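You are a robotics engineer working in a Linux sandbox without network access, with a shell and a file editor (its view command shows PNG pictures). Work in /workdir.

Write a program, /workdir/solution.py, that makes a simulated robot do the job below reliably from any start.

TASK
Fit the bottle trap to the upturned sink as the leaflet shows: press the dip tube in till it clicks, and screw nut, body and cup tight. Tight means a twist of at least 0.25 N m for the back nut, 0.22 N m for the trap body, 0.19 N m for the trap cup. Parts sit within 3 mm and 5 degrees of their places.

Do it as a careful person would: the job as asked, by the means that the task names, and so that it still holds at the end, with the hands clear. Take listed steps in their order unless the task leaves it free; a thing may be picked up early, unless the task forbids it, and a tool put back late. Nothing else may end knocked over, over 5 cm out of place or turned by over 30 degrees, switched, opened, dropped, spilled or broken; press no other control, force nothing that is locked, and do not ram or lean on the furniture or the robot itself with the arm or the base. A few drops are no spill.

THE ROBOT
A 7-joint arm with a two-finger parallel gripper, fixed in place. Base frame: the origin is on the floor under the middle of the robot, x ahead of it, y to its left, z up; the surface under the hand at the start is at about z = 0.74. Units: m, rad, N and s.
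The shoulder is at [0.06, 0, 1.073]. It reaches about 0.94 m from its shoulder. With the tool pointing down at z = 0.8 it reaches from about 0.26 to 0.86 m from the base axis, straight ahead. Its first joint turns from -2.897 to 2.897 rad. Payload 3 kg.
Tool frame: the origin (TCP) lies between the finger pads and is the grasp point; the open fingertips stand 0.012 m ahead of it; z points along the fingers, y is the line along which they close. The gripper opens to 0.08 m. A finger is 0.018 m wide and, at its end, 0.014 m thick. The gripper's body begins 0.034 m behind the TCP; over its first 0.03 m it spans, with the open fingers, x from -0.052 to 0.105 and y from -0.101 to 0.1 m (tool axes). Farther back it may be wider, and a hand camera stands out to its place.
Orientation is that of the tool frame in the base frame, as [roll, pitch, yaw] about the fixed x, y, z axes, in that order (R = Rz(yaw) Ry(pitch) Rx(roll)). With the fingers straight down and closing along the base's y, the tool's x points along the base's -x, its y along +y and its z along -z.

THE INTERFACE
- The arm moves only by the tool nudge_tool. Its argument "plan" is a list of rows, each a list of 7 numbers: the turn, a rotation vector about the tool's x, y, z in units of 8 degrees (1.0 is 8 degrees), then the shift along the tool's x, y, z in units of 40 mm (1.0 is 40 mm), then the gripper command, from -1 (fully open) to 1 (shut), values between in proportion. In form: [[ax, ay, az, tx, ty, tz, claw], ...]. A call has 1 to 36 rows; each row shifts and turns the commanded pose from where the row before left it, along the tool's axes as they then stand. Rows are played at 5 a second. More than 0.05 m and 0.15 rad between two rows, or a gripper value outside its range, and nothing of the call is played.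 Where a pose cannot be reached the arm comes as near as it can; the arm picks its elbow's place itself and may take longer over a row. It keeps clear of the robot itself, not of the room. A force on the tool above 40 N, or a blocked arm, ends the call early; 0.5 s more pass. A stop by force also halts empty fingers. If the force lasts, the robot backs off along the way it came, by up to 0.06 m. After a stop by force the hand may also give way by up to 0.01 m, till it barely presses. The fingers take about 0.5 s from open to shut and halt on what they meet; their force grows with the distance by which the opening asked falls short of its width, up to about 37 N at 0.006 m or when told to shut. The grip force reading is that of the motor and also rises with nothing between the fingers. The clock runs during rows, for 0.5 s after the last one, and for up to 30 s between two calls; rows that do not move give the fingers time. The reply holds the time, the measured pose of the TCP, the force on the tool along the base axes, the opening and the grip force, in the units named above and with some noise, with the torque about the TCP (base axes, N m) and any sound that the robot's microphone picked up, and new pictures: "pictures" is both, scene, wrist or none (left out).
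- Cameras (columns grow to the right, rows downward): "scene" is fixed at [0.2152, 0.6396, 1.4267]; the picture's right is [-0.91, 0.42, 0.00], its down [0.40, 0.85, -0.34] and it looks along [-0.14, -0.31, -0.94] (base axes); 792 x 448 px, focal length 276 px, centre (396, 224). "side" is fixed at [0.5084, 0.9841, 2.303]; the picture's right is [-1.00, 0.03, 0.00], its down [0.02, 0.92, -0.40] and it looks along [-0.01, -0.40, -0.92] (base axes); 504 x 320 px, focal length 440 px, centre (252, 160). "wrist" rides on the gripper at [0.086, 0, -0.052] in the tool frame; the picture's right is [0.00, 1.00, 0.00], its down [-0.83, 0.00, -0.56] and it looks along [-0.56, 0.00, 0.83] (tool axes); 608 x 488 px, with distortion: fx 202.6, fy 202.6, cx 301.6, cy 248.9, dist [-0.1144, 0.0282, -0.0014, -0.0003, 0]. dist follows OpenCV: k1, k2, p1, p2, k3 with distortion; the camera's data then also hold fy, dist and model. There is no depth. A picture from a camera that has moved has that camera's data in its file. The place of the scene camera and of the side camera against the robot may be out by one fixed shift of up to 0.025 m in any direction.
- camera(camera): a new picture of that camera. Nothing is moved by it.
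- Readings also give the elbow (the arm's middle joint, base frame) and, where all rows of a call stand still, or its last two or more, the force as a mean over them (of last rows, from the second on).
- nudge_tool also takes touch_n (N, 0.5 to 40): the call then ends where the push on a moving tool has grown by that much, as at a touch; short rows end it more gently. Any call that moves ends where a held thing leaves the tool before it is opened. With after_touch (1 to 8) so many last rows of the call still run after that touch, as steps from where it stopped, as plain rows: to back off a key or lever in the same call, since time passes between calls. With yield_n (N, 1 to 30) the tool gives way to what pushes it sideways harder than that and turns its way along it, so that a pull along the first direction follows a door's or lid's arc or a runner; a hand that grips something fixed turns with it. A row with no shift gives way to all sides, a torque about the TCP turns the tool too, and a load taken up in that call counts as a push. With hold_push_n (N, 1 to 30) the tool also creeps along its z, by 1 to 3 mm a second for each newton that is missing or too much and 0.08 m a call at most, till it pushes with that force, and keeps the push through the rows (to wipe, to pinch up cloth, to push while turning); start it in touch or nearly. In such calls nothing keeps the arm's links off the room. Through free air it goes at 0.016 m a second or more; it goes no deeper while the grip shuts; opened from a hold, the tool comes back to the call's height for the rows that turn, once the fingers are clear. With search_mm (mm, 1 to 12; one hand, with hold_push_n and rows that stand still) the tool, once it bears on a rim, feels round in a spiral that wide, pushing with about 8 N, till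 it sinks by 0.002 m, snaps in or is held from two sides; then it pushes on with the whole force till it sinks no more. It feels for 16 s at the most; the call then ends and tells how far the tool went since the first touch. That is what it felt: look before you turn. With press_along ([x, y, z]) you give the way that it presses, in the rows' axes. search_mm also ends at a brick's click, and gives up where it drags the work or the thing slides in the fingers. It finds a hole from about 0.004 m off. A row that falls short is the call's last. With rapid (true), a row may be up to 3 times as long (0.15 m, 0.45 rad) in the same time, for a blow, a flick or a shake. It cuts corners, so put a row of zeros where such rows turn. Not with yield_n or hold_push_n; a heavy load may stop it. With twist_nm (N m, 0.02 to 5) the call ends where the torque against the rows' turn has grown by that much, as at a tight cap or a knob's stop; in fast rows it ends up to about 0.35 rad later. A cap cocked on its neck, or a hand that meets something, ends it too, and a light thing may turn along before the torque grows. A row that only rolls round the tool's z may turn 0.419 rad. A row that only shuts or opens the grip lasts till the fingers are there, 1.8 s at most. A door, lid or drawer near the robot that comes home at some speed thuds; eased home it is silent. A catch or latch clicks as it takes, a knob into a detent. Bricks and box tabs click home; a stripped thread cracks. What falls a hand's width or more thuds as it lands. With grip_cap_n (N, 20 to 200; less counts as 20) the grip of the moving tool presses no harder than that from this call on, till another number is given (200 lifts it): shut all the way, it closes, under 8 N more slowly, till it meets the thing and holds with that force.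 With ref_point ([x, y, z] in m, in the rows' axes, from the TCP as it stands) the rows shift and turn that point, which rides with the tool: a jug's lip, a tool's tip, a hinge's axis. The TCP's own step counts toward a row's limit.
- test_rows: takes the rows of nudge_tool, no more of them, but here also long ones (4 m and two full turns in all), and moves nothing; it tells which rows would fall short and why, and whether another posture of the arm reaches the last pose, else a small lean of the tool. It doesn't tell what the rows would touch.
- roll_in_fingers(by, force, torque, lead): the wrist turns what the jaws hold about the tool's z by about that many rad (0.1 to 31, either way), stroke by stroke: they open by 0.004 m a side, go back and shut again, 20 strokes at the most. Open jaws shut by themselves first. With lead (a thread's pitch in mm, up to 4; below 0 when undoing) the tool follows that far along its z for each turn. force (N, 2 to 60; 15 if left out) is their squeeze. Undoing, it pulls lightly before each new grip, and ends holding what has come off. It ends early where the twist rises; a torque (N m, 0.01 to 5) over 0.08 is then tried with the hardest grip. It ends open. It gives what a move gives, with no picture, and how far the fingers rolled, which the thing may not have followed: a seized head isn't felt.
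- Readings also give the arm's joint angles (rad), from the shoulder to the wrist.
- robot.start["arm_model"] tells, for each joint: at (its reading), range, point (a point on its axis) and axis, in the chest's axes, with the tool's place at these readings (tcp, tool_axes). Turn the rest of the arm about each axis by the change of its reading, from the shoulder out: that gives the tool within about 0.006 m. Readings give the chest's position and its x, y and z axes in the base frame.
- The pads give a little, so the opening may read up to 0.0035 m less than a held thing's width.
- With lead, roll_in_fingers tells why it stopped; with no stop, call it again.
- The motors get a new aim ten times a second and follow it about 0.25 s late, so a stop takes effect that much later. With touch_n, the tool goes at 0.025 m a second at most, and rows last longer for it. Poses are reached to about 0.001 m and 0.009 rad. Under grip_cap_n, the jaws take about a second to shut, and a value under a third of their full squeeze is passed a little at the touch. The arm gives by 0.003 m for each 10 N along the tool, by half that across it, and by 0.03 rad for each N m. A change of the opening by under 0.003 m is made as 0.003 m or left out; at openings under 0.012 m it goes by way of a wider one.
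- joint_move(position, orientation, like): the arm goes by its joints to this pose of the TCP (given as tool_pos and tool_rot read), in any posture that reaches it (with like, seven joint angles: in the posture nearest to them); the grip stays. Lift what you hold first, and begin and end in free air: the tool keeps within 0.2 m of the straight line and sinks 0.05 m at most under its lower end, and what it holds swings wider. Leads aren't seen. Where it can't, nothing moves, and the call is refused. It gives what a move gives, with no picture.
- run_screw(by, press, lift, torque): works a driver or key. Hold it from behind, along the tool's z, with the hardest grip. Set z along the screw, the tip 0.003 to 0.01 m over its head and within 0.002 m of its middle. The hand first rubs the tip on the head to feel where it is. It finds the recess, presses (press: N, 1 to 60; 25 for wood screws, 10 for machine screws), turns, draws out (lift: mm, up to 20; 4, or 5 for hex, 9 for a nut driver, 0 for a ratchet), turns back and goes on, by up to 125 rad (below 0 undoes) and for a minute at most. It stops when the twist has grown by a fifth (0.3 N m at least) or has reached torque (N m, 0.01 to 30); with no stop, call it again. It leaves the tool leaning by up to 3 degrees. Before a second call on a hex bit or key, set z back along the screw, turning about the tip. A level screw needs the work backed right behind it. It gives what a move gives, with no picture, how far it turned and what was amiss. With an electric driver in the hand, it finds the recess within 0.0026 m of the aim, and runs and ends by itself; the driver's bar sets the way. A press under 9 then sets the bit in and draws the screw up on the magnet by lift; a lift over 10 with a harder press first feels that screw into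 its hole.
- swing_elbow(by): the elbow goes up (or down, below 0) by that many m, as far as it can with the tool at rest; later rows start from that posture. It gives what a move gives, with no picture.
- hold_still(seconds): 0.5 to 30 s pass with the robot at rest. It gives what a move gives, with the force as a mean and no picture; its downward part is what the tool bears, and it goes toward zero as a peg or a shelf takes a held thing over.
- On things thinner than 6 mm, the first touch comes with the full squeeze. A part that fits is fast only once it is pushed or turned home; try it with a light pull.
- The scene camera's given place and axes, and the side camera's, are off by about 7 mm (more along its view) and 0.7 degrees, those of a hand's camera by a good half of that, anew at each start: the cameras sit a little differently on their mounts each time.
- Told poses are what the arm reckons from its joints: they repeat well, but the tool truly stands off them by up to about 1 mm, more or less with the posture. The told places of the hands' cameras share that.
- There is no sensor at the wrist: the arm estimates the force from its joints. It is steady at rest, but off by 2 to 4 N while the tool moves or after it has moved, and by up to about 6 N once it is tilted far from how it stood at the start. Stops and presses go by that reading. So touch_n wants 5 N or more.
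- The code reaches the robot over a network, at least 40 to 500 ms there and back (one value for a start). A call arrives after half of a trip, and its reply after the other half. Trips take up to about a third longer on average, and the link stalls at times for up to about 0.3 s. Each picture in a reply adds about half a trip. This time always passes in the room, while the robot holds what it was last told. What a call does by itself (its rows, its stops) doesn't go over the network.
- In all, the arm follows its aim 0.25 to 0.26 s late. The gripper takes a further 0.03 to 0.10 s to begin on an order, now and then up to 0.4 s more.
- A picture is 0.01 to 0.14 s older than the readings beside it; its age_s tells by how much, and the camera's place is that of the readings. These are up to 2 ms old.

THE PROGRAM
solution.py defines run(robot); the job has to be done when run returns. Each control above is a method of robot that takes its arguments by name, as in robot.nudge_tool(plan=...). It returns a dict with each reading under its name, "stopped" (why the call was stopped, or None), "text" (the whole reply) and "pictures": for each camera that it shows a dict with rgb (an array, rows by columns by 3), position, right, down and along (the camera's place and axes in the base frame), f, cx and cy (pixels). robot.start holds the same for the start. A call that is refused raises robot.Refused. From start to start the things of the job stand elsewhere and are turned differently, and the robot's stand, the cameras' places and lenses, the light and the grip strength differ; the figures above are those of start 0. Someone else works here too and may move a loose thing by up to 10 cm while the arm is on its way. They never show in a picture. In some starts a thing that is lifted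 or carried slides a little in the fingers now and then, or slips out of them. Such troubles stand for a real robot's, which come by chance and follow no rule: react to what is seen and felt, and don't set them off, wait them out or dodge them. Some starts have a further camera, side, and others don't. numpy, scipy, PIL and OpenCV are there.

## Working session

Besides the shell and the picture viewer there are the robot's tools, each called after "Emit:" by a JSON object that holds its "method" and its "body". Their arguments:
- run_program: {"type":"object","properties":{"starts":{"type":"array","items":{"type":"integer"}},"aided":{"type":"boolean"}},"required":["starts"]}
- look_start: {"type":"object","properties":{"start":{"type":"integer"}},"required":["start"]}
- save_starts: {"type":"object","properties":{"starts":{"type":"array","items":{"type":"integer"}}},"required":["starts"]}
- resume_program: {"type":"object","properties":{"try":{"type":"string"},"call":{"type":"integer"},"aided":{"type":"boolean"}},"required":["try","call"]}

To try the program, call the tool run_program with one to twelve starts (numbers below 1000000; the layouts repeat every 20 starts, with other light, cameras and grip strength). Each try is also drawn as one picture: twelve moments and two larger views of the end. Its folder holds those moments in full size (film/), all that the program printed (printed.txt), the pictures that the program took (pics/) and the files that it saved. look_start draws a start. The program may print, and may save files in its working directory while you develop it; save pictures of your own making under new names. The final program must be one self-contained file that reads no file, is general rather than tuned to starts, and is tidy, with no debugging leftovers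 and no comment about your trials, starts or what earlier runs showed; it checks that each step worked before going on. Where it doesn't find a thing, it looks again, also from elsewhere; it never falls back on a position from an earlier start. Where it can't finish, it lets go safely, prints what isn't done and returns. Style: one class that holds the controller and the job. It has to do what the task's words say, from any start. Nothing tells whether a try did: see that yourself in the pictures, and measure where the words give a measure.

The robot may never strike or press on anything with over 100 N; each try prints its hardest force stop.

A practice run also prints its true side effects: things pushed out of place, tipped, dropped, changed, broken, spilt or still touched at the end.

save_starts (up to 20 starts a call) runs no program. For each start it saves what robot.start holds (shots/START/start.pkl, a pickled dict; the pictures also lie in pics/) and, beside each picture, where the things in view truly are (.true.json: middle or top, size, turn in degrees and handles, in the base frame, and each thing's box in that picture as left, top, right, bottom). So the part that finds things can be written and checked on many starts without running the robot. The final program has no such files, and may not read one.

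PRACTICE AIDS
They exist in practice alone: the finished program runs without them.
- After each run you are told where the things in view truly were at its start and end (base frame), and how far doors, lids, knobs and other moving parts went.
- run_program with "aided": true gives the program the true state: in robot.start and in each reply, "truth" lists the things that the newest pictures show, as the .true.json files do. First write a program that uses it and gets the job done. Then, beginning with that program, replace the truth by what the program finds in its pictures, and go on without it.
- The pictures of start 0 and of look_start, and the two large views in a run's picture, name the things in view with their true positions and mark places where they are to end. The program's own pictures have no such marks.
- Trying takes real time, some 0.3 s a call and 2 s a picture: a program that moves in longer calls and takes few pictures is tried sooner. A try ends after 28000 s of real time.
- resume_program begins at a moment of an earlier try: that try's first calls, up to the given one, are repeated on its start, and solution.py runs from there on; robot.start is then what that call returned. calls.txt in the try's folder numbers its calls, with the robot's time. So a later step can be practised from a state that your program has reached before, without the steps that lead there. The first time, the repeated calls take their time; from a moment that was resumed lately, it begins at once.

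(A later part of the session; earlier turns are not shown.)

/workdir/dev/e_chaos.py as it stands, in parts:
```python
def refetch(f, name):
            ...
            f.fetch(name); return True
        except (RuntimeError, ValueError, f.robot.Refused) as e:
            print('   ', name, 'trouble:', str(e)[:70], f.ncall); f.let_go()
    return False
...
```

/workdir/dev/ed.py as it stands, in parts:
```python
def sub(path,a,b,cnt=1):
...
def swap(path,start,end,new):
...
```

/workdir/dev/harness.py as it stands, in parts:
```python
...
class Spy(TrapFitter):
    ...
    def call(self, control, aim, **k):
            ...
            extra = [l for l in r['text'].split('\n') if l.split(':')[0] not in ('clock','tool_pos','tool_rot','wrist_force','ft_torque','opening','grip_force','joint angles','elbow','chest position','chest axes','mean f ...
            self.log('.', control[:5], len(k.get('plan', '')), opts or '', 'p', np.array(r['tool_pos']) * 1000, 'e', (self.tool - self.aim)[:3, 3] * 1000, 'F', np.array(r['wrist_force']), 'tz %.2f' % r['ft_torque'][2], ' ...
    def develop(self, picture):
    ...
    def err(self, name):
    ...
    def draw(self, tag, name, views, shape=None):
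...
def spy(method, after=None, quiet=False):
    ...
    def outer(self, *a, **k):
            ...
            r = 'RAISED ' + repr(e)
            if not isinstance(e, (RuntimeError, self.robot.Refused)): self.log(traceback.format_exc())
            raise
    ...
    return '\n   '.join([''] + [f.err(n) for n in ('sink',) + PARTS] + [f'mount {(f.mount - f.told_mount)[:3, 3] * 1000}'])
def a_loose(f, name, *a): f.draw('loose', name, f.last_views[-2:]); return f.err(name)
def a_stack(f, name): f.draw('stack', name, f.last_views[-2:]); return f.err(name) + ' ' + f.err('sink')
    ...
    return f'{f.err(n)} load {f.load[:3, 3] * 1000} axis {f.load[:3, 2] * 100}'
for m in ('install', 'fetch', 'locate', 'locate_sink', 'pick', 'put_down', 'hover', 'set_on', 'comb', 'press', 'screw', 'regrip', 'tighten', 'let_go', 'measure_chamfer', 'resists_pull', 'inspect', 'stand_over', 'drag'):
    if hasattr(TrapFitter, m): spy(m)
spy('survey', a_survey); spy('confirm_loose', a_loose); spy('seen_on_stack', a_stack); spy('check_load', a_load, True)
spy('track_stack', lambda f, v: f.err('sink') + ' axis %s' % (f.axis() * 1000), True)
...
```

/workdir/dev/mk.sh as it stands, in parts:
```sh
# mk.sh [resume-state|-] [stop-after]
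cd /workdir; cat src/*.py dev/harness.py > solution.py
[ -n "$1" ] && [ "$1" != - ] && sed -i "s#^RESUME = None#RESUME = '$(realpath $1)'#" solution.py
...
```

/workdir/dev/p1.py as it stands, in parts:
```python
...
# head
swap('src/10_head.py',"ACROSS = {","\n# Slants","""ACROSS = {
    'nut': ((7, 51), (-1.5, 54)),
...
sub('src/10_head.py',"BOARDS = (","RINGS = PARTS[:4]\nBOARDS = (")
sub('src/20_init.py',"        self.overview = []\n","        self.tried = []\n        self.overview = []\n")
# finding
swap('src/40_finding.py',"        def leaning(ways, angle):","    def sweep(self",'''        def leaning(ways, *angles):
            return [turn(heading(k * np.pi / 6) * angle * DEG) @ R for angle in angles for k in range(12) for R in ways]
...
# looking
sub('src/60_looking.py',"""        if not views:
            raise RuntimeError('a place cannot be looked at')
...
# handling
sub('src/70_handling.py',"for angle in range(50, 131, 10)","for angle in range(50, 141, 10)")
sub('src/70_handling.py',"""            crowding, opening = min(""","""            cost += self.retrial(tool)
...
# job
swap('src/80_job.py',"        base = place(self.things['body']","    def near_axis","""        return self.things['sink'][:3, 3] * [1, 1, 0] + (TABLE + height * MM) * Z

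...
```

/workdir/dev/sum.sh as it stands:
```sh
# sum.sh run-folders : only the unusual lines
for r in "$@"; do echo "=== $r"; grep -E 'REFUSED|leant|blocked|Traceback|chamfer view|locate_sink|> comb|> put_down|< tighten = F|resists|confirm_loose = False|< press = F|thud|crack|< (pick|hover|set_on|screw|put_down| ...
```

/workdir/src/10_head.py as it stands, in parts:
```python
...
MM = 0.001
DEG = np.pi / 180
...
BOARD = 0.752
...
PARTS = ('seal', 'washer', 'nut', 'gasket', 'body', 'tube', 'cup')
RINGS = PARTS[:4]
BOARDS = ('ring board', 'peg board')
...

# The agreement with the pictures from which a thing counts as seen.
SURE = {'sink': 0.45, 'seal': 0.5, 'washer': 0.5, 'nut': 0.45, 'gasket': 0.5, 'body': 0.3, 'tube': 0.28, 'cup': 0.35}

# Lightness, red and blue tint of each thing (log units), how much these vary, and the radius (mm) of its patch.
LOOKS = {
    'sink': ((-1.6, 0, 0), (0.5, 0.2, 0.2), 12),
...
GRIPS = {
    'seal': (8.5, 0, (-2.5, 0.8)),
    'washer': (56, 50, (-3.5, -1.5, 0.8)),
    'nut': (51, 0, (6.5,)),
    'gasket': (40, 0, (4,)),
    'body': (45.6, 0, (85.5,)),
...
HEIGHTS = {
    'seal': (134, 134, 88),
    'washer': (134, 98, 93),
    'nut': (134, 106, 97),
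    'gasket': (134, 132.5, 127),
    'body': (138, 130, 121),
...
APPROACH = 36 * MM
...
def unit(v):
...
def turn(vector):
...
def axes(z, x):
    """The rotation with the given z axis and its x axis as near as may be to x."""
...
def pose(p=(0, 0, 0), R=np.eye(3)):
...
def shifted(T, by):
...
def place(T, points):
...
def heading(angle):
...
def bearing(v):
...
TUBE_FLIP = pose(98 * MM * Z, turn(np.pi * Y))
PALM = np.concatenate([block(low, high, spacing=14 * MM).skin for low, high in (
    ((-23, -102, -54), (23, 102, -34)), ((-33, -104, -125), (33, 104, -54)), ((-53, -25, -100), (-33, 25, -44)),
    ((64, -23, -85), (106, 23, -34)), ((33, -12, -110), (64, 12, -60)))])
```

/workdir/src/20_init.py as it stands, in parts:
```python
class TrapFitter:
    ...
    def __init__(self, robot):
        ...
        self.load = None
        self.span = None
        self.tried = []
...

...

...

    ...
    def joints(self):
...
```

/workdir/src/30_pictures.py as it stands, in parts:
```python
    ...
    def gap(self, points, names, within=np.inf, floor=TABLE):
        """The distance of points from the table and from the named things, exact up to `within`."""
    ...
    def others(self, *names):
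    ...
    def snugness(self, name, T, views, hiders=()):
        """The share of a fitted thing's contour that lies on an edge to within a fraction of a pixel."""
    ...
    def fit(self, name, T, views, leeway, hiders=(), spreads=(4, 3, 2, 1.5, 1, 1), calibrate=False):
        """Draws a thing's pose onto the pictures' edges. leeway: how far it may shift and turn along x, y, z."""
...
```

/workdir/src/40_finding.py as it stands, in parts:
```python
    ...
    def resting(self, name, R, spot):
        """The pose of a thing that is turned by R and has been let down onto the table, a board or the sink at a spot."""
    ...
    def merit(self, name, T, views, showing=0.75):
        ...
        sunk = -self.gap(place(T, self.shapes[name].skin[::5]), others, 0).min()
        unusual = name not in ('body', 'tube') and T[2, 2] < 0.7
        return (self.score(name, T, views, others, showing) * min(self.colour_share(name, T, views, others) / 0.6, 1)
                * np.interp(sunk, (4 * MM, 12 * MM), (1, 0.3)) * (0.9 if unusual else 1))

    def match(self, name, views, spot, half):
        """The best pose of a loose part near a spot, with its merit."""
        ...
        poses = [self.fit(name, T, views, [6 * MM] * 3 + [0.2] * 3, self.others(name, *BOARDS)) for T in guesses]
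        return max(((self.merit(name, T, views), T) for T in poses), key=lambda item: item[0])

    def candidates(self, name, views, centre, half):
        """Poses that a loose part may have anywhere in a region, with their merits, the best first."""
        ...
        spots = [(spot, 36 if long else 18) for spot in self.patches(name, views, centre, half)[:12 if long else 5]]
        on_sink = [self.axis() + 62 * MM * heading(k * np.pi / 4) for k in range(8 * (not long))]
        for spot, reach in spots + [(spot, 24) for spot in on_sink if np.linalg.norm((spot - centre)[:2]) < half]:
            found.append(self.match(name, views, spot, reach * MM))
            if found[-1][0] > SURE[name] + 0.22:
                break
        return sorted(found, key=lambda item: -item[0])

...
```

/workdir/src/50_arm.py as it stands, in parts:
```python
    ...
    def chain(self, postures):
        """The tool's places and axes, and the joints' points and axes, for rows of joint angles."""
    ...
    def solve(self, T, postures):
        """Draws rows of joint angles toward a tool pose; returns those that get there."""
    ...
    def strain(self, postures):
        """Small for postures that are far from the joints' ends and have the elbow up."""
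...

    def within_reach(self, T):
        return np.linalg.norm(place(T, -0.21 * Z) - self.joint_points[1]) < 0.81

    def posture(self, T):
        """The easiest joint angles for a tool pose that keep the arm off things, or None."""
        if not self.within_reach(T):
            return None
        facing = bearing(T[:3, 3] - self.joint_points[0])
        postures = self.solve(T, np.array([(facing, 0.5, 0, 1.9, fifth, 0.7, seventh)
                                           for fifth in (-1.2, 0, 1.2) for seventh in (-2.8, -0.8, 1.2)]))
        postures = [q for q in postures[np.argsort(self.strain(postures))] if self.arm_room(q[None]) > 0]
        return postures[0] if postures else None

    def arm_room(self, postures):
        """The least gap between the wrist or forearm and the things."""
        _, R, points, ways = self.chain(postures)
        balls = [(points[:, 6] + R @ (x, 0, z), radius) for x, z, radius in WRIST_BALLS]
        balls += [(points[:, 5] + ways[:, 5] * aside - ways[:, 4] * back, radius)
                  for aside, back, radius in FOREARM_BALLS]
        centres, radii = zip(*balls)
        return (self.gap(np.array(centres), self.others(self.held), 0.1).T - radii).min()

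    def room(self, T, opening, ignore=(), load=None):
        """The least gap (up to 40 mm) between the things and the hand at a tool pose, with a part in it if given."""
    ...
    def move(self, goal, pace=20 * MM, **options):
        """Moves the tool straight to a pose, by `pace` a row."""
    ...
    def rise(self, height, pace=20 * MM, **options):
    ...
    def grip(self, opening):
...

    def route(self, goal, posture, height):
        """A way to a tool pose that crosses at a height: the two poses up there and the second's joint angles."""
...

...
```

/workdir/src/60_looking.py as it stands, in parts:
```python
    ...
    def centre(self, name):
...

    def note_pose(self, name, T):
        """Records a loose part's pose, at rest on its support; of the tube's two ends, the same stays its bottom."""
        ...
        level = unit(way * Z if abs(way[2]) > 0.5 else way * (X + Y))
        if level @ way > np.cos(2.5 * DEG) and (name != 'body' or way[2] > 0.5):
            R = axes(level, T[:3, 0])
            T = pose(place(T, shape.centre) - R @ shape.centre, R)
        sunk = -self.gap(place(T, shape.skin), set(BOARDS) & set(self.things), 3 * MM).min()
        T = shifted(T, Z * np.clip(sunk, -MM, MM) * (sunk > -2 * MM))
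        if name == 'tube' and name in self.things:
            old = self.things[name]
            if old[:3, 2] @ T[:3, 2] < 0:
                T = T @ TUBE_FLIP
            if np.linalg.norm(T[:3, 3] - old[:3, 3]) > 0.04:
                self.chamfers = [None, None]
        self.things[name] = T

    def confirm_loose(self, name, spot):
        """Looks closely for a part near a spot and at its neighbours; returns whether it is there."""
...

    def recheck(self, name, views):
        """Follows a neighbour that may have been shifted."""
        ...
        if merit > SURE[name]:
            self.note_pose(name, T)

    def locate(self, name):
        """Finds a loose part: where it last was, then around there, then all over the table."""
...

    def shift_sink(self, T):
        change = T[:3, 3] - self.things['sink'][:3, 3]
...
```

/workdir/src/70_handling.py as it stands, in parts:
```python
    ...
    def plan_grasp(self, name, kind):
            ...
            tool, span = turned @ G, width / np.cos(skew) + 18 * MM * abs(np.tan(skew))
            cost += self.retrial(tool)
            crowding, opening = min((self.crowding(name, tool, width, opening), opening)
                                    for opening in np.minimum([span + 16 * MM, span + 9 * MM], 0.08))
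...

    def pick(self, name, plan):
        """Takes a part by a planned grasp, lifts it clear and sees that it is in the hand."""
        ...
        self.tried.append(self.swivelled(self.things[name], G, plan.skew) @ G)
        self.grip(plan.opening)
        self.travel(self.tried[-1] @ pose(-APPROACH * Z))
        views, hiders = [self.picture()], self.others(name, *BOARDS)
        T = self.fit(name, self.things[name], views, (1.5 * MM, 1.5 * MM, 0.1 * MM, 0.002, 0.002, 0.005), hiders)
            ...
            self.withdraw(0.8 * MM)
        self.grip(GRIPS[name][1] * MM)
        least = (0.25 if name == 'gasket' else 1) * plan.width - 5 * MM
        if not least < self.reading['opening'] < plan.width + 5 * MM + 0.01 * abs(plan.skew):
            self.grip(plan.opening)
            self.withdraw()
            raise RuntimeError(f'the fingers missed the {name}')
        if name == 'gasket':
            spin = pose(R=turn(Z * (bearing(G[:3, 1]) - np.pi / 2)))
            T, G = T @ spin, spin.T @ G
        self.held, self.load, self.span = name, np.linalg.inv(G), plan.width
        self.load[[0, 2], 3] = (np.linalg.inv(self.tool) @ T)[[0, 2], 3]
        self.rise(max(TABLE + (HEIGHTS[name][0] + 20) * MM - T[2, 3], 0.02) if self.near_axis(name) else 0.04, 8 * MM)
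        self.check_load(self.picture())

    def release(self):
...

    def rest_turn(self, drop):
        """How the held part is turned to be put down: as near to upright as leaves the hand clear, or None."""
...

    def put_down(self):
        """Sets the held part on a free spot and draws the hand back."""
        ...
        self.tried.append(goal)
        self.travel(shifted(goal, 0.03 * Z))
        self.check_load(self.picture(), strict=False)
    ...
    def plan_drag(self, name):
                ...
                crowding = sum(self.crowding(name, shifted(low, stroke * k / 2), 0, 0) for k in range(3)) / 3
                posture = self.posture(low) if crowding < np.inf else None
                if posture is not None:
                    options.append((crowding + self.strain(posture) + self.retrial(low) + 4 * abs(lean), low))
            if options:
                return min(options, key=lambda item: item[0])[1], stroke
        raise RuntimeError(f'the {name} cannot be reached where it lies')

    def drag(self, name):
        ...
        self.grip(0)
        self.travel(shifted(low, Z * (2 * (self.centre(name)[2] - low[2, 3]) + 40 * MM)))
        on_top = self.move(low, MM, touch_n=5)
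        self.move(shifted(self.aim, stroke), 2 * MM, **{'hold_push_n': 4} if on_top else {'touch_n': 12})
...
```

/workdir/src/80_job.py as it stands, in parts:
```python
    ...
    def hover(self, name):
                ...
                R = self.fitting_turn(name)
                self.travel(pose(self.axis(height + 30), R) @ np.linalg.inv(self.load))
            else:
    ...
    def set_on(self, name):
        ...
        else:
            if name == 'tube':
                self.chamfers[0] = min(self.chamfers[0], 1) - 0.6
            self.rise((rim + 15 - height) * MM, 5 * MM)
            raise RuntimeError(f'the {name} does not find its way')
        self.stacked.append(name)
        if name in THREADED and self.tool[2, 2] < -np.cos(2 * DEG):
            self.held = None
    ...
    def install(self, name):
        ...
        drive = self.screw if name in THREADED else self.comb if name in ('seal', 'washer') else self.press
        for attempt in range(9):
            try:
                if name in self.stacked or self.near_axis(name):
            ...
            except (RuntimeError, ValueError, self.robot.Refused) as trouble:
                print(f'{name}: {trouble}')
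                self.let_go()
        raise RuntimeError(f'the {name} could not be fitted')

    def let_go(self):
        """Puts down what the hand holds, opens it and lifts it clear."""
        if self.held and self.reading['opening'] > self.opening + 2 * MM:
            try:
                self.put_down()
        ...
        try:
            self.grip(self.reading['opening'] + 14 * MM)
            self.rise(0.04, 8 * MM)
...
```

```bash
cd /workdir; python - <<'E'
import sys; sys.path.insert(0,'dev')
from ed import *
F='src/50_arm.py'
swap(F,'    def within_reach(self, T):','    def arm_room(','''    def within_reach(self, T):
        wrist = place(T, -0.21 * Z)
        return np.linalg.norm(wrist - self.joint_points[1]) < 0.81 and np.linalg.norm(T[:2, 3]) > 0.28

    def posture(self, T, *onward):
        """The easiest joint angles for a tool pose that keep the arm off things, also at poses to follow; or None."""
        if not all(map(self.within_reach, (T, *onward))):
            return None
        facing = bearing(T[:3, 3] - self.joint_points[0])
        postures = self.solve(T, np.array([(facing, 0.5, 0, 1.9, fifth, 0.7, seventh)
                                           for fifth in (-1.2, 0, 1.2) for seventh in (-2.8, -0.8, 1.2)]))
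        for q in postures[np.argsort(self.strain(postures))]:
            along = np.concatenate([q[None]] + [self.solve(other, q[None]) for other in onward])
            if len(along) > len(onward) and self.arm_room(along) > 5 * MM:
                return q
        return None

    def effort(self, T, *onward):
        """A cost for the arm's posture at a tool pose; infinite if there is none."""
        q = self.posture(T, *onward)
        return np.inf if q is None else self.strain(q) + max(4 - self.arm_room(q[None]) / 0.02, 0)

''')
swap(F,'    def route(self, goal',None,'''    def ladder(self, T, q, height):
        """Tool poses with their joint angles, a short step apart, from a pose up to a height or as near as can be."""
        for share, inward in product((1, 0.6, 0.3), (0, 0.25, 0.6)):
            lift = max(height - T[2, 3], 0) * share
            rungs, count = [(T, q)], int(np.ceil(lift / 0.1 - 0.01))
            for _ in range(count):
                above = shifted(rungs[-1][0], lift / count * (Z - inward * heading(bearing(T[:3, 3]))))
                found = self.solve(above, rungs[-1][1][None])
                if not len(found):
                    break
                rungs.append((above, found[0]))
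            else:
                return rungs
        return [(T, q)]

    def is_free(self, start, end, hand_room, arm_room):
        """Whether hand and arm keep the given room while the joints go straight from one posture to another."""
        postures = np.linspace(start, end, int(np.abs(end - start).max() / 0.05) + 3)
        places, turns, _, _ = self.chain(postures)
        return self.arm_room(postures) > arm_room and all(
            self.room(pose(p, R), self.opening, load=self.load) > hand_room for p, R in zip(places, turns))

    def route(self, goal, posture, height):
        """The stations (pose, joint angles) of a way that goes straight up, over at a height and down; or None."""
        stations = self.ladder(self.tool, self.joints, height)[-1:] + self.ladder(goal, posture, height)[::-1]
        leaving, arriving = (min(self.room(T, self.opening, load=self.load) - 3 * MM, 8 * MM) for T in (self.tool, goal))
        lift, qs = (stations[0][0] - self.tool)[:3, 3], [q for _, q in stations]
        free = (self.is_free(qs[0], qs[1], 0.022, 0.01)
                and all(self.is_free(start, end, arriving, 0) for start, end in zip(qs[1:], qs[2:]))
                and all(self.room(shifted(self.tool, lift * share), self.opening, load=self.load) > leaving
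                        for share in np.linspace(0, 1, int(lift[2] / 0.02) + 2)))
        return stations if free else None

    def cross(self, goal, *onward):
        """Goes up, over and down to a tool pose, as low as the things allow; returns whether there was a way."""
        posture = self.posture(goal, *onward)
        if posture is None:
            raise RuntimeError('a pose is out of reach')
        for lifts_left in (2, 1, 0):
            heights = np.arange(min(self.tool[2, 3], goal[2, 3]), 1.25, 0.03)
            stations = next(filter(None, (self.route(goal, posture, height) for height in heights)), None)
            if stations is None:
                return False
            top, expected = stations[0]
            if top[2, 3] < self.tool[2, 3] + 2 * MM:
                break
            self.move(top, 30 * MM)
            if not lifts_left or np.abs(self.joints - expected).max() < 0.25:
                break
        for T, q in stations[1:]:
            self.swing(T, q)
        return True

    def travel(self, goal, *onward):
        """Goes through free air to a tool pose, by way of a high and easy one if need be."""
        facing = bearing(self.tool[:3, 3])
        high = pose(0.45 * heading(facing) + 1.17 * Z, self.downward(facing))
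        if not (self.cross(goal, *onward) or self.cross(high) and self.cross(goal, *onward)):
            raise RuntimeError('there is no free way')

    def swing(self, goal, posture, halvings=3):
        """Goes straight by the joints to a pose and posture, in halves where the whole way is refused."""
        try:
            self.call('joint_move', goal, position=goal[:3, 3].tolist(), like=posture.tolist(),
                      orientation=Rotation.from_matrix(goal[:3, :3]).as_euler('xyz').tolist())
        except self.robot.Refused:
            if not halvings or np.abs(posture - self.joints).max() < 0.2:
                self.move(goal, 30 * MM)
                return
            middle = (self.joints + posture) / 2
            p, R, _, _ = self.chain(middle[None])
            self.swing(pose(p[0], R[0]), middle, halvings - 1)
            self.swing(goal, posture, halvings - 1)
''')
F='src/70_handling.py'
swap(F,'''            cost += self.retrial(tool)
''','''    def pick(self''','''            cost += self.retrial(tool) + (0 if kind == 'fitting' else self.rest_turn(name, G)[1] / (8 * MM))
            if cost > least - 0.15:
                continue
            crowding, opening = min((self.crowding(name, tool, width, opening), opening)
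                                    for opening in np.minimum([span + 16 * MM, span + 9 * MM], 0.08))
            if cost + crowding > least - 0.15 or crowding == np.inf:
                continue
            if skew and self.gap(place(turned, self.shapes[name].skin), self.others(name), 0).min() < -2.5 * MM:
                continue
            total = cost + crowding + self.effort(tool @ pose(-APPROACH * Z), tool)
            if total < least:
                best, least = SimpleNamespace(cost=total, grasp=G, width=width, opening=opening, skew=skew), total
        return best

''')
sub(F,'''        self.grip(plan.opening)
        self.travel(self.tried[-1] @ pose(-APPROACH * Z))
''','''        self.span = plan.width
        self.grip(plan.opening)
        self.travel(self.tried[-1] @ pose(-APPROACH * Z), self.tried[-1])
''')
sub(F,'''        self.grip(GRIPS[name][1] * MM)
        least = (0.25 if name == 'gasket' else 1) * plan.width - 5 * MM
        if not least < self.reading['opening'] < plan.width + 5 * MM + 0.01 * abs(plan.skew):
''','''        if name == 'gasket':
            self.grip(0.7 * plan.width)
            self.rise(3 * MM, MM)
            T = shifted(T, 3 * MM * Z)
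        self.grip(GRIPS[name][1] * MM)
        least = (0.25 if name == 'gasket' else 1) * plan.width - 5 * MM
        if not least < self.reading['opening'] < plan.width + 3 * MM + 0.01 * abs(plan.skew):
''')
sub(F,"self.held, self.load, self.span = name, np.linalg.inv(G), plan.width","self.held, self.load = name, np.linalg.inv(G)")
swap(F,'    def rest_turn(self, drop):','    def put_down(self):','''    def rest_turn(self, name, G):
        """How a part in a grasp is turned to be put down, and how far over the board the hand must then let it go.

        It is stood up, or left to tip upright; where the hand would be in the way of that, it is laid on its side.
        """
        slant = np.arccos(np.clip(-G[2, 2], -1, 1)) / DEG
        if name != 'tube' and slant > 145:
            least, most = 180, 180
        elif name in RINGS:
            least, most = max(slant - 60, 0), 98 if slant > 95 else 46
        else:
            least = 90 if name == 'tube' or slant > 72 else 0
            most = least + 20 * (name == 'cup')
        side = unit(np.cross(Z, X if name == 'body' else G[:3, 1]))
        side *= np.copysign(1, -side @ G[:3, 2])
        options = []
        for tilt in np.arange(least, most + 1, 4) * DEG:
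            R = axes(np.cos(tilt) * Z + np.sin(tilt) * side, np.cos(tilt) * side - np.sin(tilt) * Z).T
            lowest = (place(G, PALM) @ R[2]).min() - (self.shapes[name].skin[::3] @ R[2]).min()
            options.append((R, max(4 * MM - lowest, 0)))
        return min(options, key=lambda item: item[1])

    def plan_rest(self):
        """The tool pose that sets the held part on a free spot, and how far over it the hand must let go."""
        name, unload, best, least = self.held, np.linalg.inv(self.load), None, np.inf
        R, drop = self.rest_turn(name, unload)
        long, hand = name in ('body', 'tube') and abs(R[2, 2]) < 0.1, R @ unload[:3, :3]
        ahead = X if long else hand[:, 2] if abs(hand[2, 2]) < 0.95 else -hand[:, 0]
        for (rank, spot), yaw in product(enumerate(self.free_spots()[:70]), np.arange(-5, 7) * np.pi / 6):
            cost = 0.1 * rank + (0.8 if long else 0.1) * abs(yaw)
            if cost > least - 0.3:
                continue
            T = shifted(self.resting(name, turn(Z * (bearing(spot) + yaw - bearing(ahead))) @ R, spot), drop * Z)
            if self.gap(place(T, self.shapes[name].skin[::3]) + 6 * MM * Z, self.others(name), 0.01).min() < 5 * MM:
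                continue
            tool = T @ unload
            cost += self.retrial(tool) + self.crowding(name, shifted(tool, 4 * MM * Z), self.span, self.span + 0.014)
            if cost < least - 0.3:
                cost += self.effort(shifted(tool, 0.03 * Z), tool, tool @ pose(-APPROACH * Z))
                best, least = (tool, cost) if cost < least else (best, least)
        if best is None:
            raise RuntimeError(f'there is no room to put the {name} down')
        return best, drop

''')
sub(F,"self.travel(shifted(goal, 0.03 * Z))","self.travel(shifted(goal, 0.03 * Z), goal, goal @ pose(-APPROACH * Z))")
sub(F,'''                posture = self.posture(low) if crowding < np.inf else None
                if posture is not None:
                    options.append((crowding + self.strain(posture) + self.retrial(low) + 4 * abs(lean), low))
            if options:
                return min(options, key=lambda item: item[0])[1], stroke
''','''                if crowding < np.inf:
                    options.append((crowding + self.effort(low) + self.retrial(low) + 4 * abs(lean), low))
            cost, low = min(options, key=lambda item: item[0], default=(np.inf, None))
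            if cost < np.inf:
                return low, stroke
''')
sub(F,"+ 40 * MM)))\n","+ 40 * MM)), low)\n")
F='src/40_finding.py'
sub(F,"        unusual = name not in ('body', 'tube') and T[2, 2] < 0.7\n","")
sub(F," * (0.9 if unusual else 1))",")")
sub(F,'''        return max(((self.merit(name, T, views), T) for T in poses), key=lambda item: item[0])
''','''        return max(((self.merit(name, T, views), T) for T in poses),
                   key=lambda item: item[0] * self.snugness(name, item[1], views, self.others(name, self.held)))
''')
sub(F,'''        on_sink = [self.axis() + 62 * MM * heading(k * np.pi / 4) for k in range(8 * (not long))]
        for spot, reach in spots + [(spot, 24) for spot in on_sink if np.linalg.norm((spot - centre)[:2]) < half]:
            found.append(self.match(name, views, spot, reach * MM))
            if found[-1][0] > SURE[name] + 0.22:
''','''        by_sink = [(self.axis() + radius * MM * heading(2 * np.pi * k / count), reach)
                   for radius, count, reach in ((62, 8, 24), (150, 12, 39)) for k in range(count)]
        for spot, reach in spots + [item for item in by_sink if np.linalg.norm((item[0] - centre)[:2]) < 0.7 * half]:
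            if not 0.28 < np.linalg.norm(spot[:2]) < 1:
                continue
            found.append(self.match(name, views, spot, reach * MM))
            if found[-1][0] > SURE[name] + 0.22:
''')
F='src/60_looking.py'
sub(F,"if level @ way > np.cos(2.5 * DEG) and","leeway = 2 + 2 * (name == 'tube')\n        if level @ way > np.cos(1.3 * leeway * DEG) and")
sub(F,"np.clip(sunk, -MM, MM) * (sunk > -2 * MM))","np.clip(sunk / MM, 1 - leeway, leeway - 1) * MM * (sunk > -leeway * MM))")
sub(F,"set(BOARDS) & set(self.things), 3 * MM)","set(BOARDS) & set(self.things), 5 * MM)")
swap(F,'    def confirm_loose(','    def recheck(','''    def look_closely(self, name, spot):
        """Looks for a loose part near a spot, and at its neighbours; returns its merit and pose."""
        views = self.look_at(spot, 0.2)
        merit, T = self.match(name, views, spot, 24 * MM)
        if merit < SURE[name]:
            return merit, T
        if np.linalg.norm(place(T, self.shapes[name].centre) - spot) > 0.03:
            views += self.look_at(place(T, self.shapes[name].centre), 0.2, (0.2,))
        T = self.fit(name, T, views, [3 * MM] * 3 + [0.1] * 3, self.others(name, *BOARDS), (1.5, 1, 1))
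        for other in set(PARTS) & set(self.others(name, *self.stacked)):
            if np.linalg.norm(self.centre(other) - spot) < 0.15:
                self.recheck(other, views)
        return self.merit(name, T, views), T

''')
swap(F,'    def locate(self, name):','    def shift_sink(','''    def sightings(self, name, regions, distance, sides):
        """Close looks at the places in some regions where a part seems to be."""
        for region in regions:
            views = self.look_at(region * (X + Y) + BOARD * Z, distance, sides, lean=0)
            for merit, T in self.candidates(name, views, region, 0.8 * distance)[:3]:
                if merit > 0.7 * SURE[name]:
                    yield self.look_closely(name, place(T, self.shapes[name].centre))

    def locate(self, name):
        """Finds a loose part: where it last was, then around there, then all over the table from two heights.

        A clear sighting ends the search; a faint one counts only where a whole round brings no better.
        """
        regions = [self.things[board][:3, 3] for board in BOARDS][::1 if name in RINGS else -1] + [self.axis()]
        best, last = (0, None), self.things.get(name)
        if last is not None:
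            regions.insert(0, self.centre(name))
            best = self.look_closely(name, regions[0])
            del self.things[name]
        for distance, sides in ((0.3, (0.7, -0.7)), (0.42, (1.5, 0, -1.5))):
            for sighting in self.sightings(name, regions, distance, sides) if best[0] < CLEAR[name] else ():
                best = max(best, sighting, key=lambda item: item[0])
                if best[0] > CLEAR[name]:
                    break
            if best[0] > SURE[name]:
                self.note_pose(name, best[1], last)
                return
        raise LookupError(f'the {name} is not to be found')

''')
sub(F,"def note_pose(self, name, T):","def note_pose(self, name, T, last):")
sub(F,'''        if name == 'tube' and name in self.things:
            old = self.things[name]
            if old[:3, 2] @ T[:3, 2] < 0:
                T = T @ TUBE_FLIP
            if np.linalg.norm(T[:3, 3] - old[:3, 3]) > 0.04:
                self.chamfers = [None, None]
''','''        if name == 'tube':
            if last is not None and last[:3, 2] @ T[:3, 2] < 0:
                T = T @ TUBE_FLIP
            if last is None or np.linalg.norm(T[:3, 3] - last[:3, 3]) > 0.04:
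                self.chamfers = [None, None]
''')
sub(F,"            self.note_pose(name, T)\n","            self.note_pose(name, T, self.things[name])\n")
sub('src/10_head.py','''# The agreement with the pictures from which a thing counts as seen.
''','''# The agreement with the pictures from which a thing counts as seen, and from which there is no need to look on.
''')
sub('src/10_head.py','''
# Lightness, red''','''CLEAR = {'seal': 0.66, 'washer': 0.66, 'nut': 0.6, 'gasket': 0.66, 'body': 0.4, 'tube': 0.41, 'cup': 0.52}

# Lightness, red''')
F='src/80_job.py'
sub(F,"self.grip(self.reading['opening'] + 14 * MM)","self.grip(max(self.reading['opening'], self.span) + 14 * MM)")
sub('src/20_init.py',"self.span = None","self.span = 0")
sub(F,'''        for attempt in range(9):
            try:''','''        searches = 0
        for _ in range(10):
            try:''')
sub(F,'''                print(f'{name}: {trouble}')
                self.let_go()
''','''                print(f'{name}: {trouble}')
                self.let_go()
            except LookupError as trouble:
                print(f'{name}: {trouble}')
                searches += 1
                if searches == 3:
                    break
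''')
sub(F,"self.travel(pose(self.axis(height + 30), R) @ np.linalg.inv(self.load))","self.travel(*(pose(self.axis(level), R) @ np.linalg.inv(self.load)\n                              for level in (height + 30, max(HEIGHTS[name][1], 112))))")
H='dev/harness.py'
sub(H,"def a_loose(f, name, *a): f.draw('loose', name, f.last_views[-2:]); return f.err(name)","def a_loose(f, name, *a): f.draw('loose', name, f.last_views[-2:]); return f.err(name)")
sub(H,"'fetch', 'locate', ","'fetch', 'look_closely', ")
sub(H,"spy('confirm_loose', a_loose)","spy('locate', a_loose)")
sub(H,"'j7 %.2f' % r['joint angles'][6],","'q', ' '.join('%.2f' % x for x in r['joint angles']), (lambda g: 'ARMROOM %.0f' % (g * 1000) if g < 0.012 else '')(self.arm_room(self.joints[None])),")
sub(H,"if not isinstance(e, (RuntimeError, self.robot.Refused))","if not isinstance(e, (RuntimeError, self.robot.Refused)) and type(e) is not LookupError")
sub('dev/sum.sh',"confirm_loose = False","ARMROOM|> drag|passed its limit")
sub('dev/e_chaos.py',"        except (RuntimeError, ValueError, f.robot.Refused) as e:\n            print('   ', name, 'trouble:'","        except LookupError as e:\n            print('   ', repr(e), f.ncall); return False\n        except (RuntimeError, ValueError, f.robot.Refused) as e:\n            print('   ', name, 'trouble:'")
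E
cat dev/t9.py; sh dev/mk.sh
```

```text
exec(open('/workdir/dev/off.py').read())
RES=pickle.load(open('/workdir/dev/res.pkl','rb'))
def describe(f,name,plan):
    if not plan: return f'{name}: NONE'
    c,G,w,o=plan.cost,plan.grasp,plan.width,plan.opening; T=f.swivelled(f.things[name],G,plan.skew)@G
    sl=np.arccos(-G[2,2])/DEG*np.sign(G[2,0]+1e-9)
    return f'{name}: cost {c:.1f} slant {sl:.0f} h {G[2,3]*1000:.0f} op {o*1000:.0f} tooltilt {np.arccos(np.clip(-T[2,2],-1,1))/DEG:.0f} ytilt {np.arcsin(T[2,1])/DEG:.0f} r {np.hypot(*T[:2,3]):.2f} skew {plan.skew/DEG:.0f} back {np.hypot(*G[:2,3])*1000:.0f}'
def goto(f,T):
    q=f.posture(T)
    if q is None: print('   unreachable'); return
    lowest=min(f.tool[2,3],T[2,3])
    for h in np.arange(lowest,1.25,0.03):
        if f.route(T,q,h): break
    else: print('   NO ROUTE')
    if abs(q[4])>1.7 or q[5]<-0.3: print('      q',q)
    f.reading=dict(f.reading,**{'tool_pos':T[:3,3],'tool_rot':Rotation.from_matrix(T[:3,:3]).as_euler('xyz'),'joint angles':q})
def take(f,name,plan):
    c,G,w,o=plan.cost,plan.grasp,plan.width,plan.opening; f.opening=o; keep=f.things[name]; TT=f.swivelled(keep,G,plan.skew); goto(f,TT@G@pose(-APPROACH*Z)); f.things[name]=TT
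    f.held,f.load,f.span=name,np.linalg.inv(G),w; T=shifted(f.things[name]@G,0.04*Z); f.opening=GRIPS[name][1]*MM
    f.reading=dict(f.reading,opening=w,**{'tool_pos':T[:3,3],'tool_rot':Rotation.from_matrix(T[:3,:3]).as_euler('xyz')})
def rest(f):
    g,drop=f.plan_rest(); goto(f,shifted(g,0.03*Z)); f.things[f.held]=g@f.load; n=f.held; f.held=f.load=None
    print('     put',n,'at r %.2f tilt %.0f'%(np.hypot(*f.centre(n)[:2]),tilt_of(f.things[n])/DEG),'tooltilt %.0f'%(np.arccos(np.clip(-g[2,2],-1,1))/DEG),'drop',drop)
for s in map(int,sys.argv[1:]):
    st=pickle.load(open(f'/workdir/shots/{s%20}/start.pkl','rb')); f=TrapFitter(SimpleNamespace(start=st)); r=RES[s]
    T,B=truths(load(s)); t=T['leaflet']
    f.things={k:r[k] for k in ('sink',)+BOARDS+PARTS}; f.things['leaflet']=pose([*t['centre'][:2],TABLE],turn(Z*t['yaw']*DEG))
    print('== start',s)
    for n in PARTS: f.note_pose(n,f.things[n])
    for name in PARTS:
        t0=time.time()
        try:
          for k in range(5):
            plan=f.plan_grasp(name,'fitting')
            if name=='tube' and k==0:
                print('  ',describe(f,name,plan)); f.flip_tube(); other=f.plan_grasp(name,'fitting'); print('   flipped',describe(f,name,other))
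                if other and (not plan or other.cost<plan.cost): plan=other
                else: f.flip_tube()
                wrong=True
            if plan:
                print('  ',describe(f,name,plan),'%.1fs'%(time.time()-t0)); take(f,name,plan)
                if name!='tube' or not wrong: break
                wrong=False; f.flip_tube()
            else:
                plan=name!='tube' and f.plan_grasp(name,'righting') or f.plan_grasp(name,'across'); print('   relocate',describe(f,name,plan),'%.1fs'%(time.time()-t0))
                if not plan: break
                take(f,name,plan)
            rest(f)
          if plan and f.held:
            R=f.fitting_turn(name); goto(f,pose(f.axis(HEIGHTS[name][0]+30),R)@np.linalg.inv(f.load))
        except RuntimeError as e: print('   ERR',name,e); R=np.eye(3)
        f.things[name]=pose(f.axis(HEIGHTS[name][2]),R); f.held=f.load=None; f.stacked.append(name); f.done.append(name)
```

```bash
cd /workdir; ls; wc -l src/*.py; ls dev; ls runs | tail -20; cat dev/mk.sh dev/x.sh dev/sum.sh
```

```text
dev
pics
runs
shots
solution.py
src
start0
  297 src/10_head.py
   39 src/20_init.py
  169 src/30_pictures.py
  156 src/40_finding.py
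  207 src/50_arm.py
  200 src/60_looking.py
  326 src/70_handling.py
  299 src/80_job.py
    4 src/90_run.py
 1697 total
a.png
b.png
base.py
body.png
cal1.py
cal4.npy
cham.pkl
collect.py
cup.png
ds.py
e1.py
e10.py
e11.py
e12.py
e13.py
e14.py
e15.py
e16.py
e17.py
e2.py
e3.py
e4.py
e5.py
e6.py
e7.py
e8.py
e9.py
e_chaos.py
ed.py
flipdata.pkl
flipfits.pkl
gasket.png
harness.py
kin.py
lay.py
leaf0.png
leaf1.png
leaf2.png
leaf3.png
leaf4.png
leaf5.png
leaf6.png
leaf7.png
leaf8.png
loose.pkl
m.py
mk.sh
nut.png
off.py
ov.py
p.sh
p1.py
parts.png
rect.py
res.pkl
scene0.png
scene12.png
scene18.png
scene6.png
seal.png
search.pkl
sink.png
slips.py
src_w7a
sum.sh
t1.py
t10.py
t11.py
t12.py
t13.py
t14.py
t15.py
t16.py
t17.py
t18.py
t19.py
t2.py
t20.py
t21.py
t22.py
t23.py
t24.py
t25.py
t26.py
t27.py
t28.py
t29.py
t3.py
t30.py
t31.py
t32.py
t33.py
t34.py
t35.py
t36.py
t37.py
t38.py
t39.py
t4.py
t40.py
t5.py
t6.py
t7.py
t8.py
t9.out
t9.py
tube.png
vis.py
washer.png
wrist0.png
wrist1.png
x.sh
042_start21
042_start23
042_start25
042_start26
043_start0
044_start24
044_start27
044_start28
044_start29
044_start30
044_start31
045_start24
046_start32
046_start33
046_start34
046_start35
046_start36
046_start37
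046_start38
046_start39
# mk.sh [resume-state|-] [stop-after]
cd /workdir; cat src/*.py dev/harness.py > solution.py
[ -n "$1" ] && [ "$1" != - ] && sed -i "s#^RESUME = None#RESUME = '$(realpath $1)'#" solution.py
[ -n "$2" ] && sed -i "s#^STOP_AFTER = None#STOP_AFTER = '$2'#" solution.py
python -c "import solution" && rm -f log.txt
# x.sh experiment.py : solution = src + harness + experiment
cd /workdir; cat src/*.py dev/harness.py $1 > solution.py; python -c "import solution" && rm -f log.txt
# sum.sh run-folders : only the unusual lines
for r in "$@"; do echo "=== $r"; grep -E 'REFUSED|leant|blocked|Traceback|chamfer view|locate_sink|> comb|> put_down|< tighten = F|resists|ARMROOM|> drag|passed its limit|< press = F|thud|crack|< (pick|hover|set_on|screw|put_down|measure_chamfer|press|comb) = RAISED' $r/log.txt | cut -c1-170; echo lowers: $(grep '< lower' $r/log.txt | awk '{printf "%s ", $5}' | tr ' ' '\n' | uniq -c | awk '{printf "%s x%s, ", $2, $1}'); done
```

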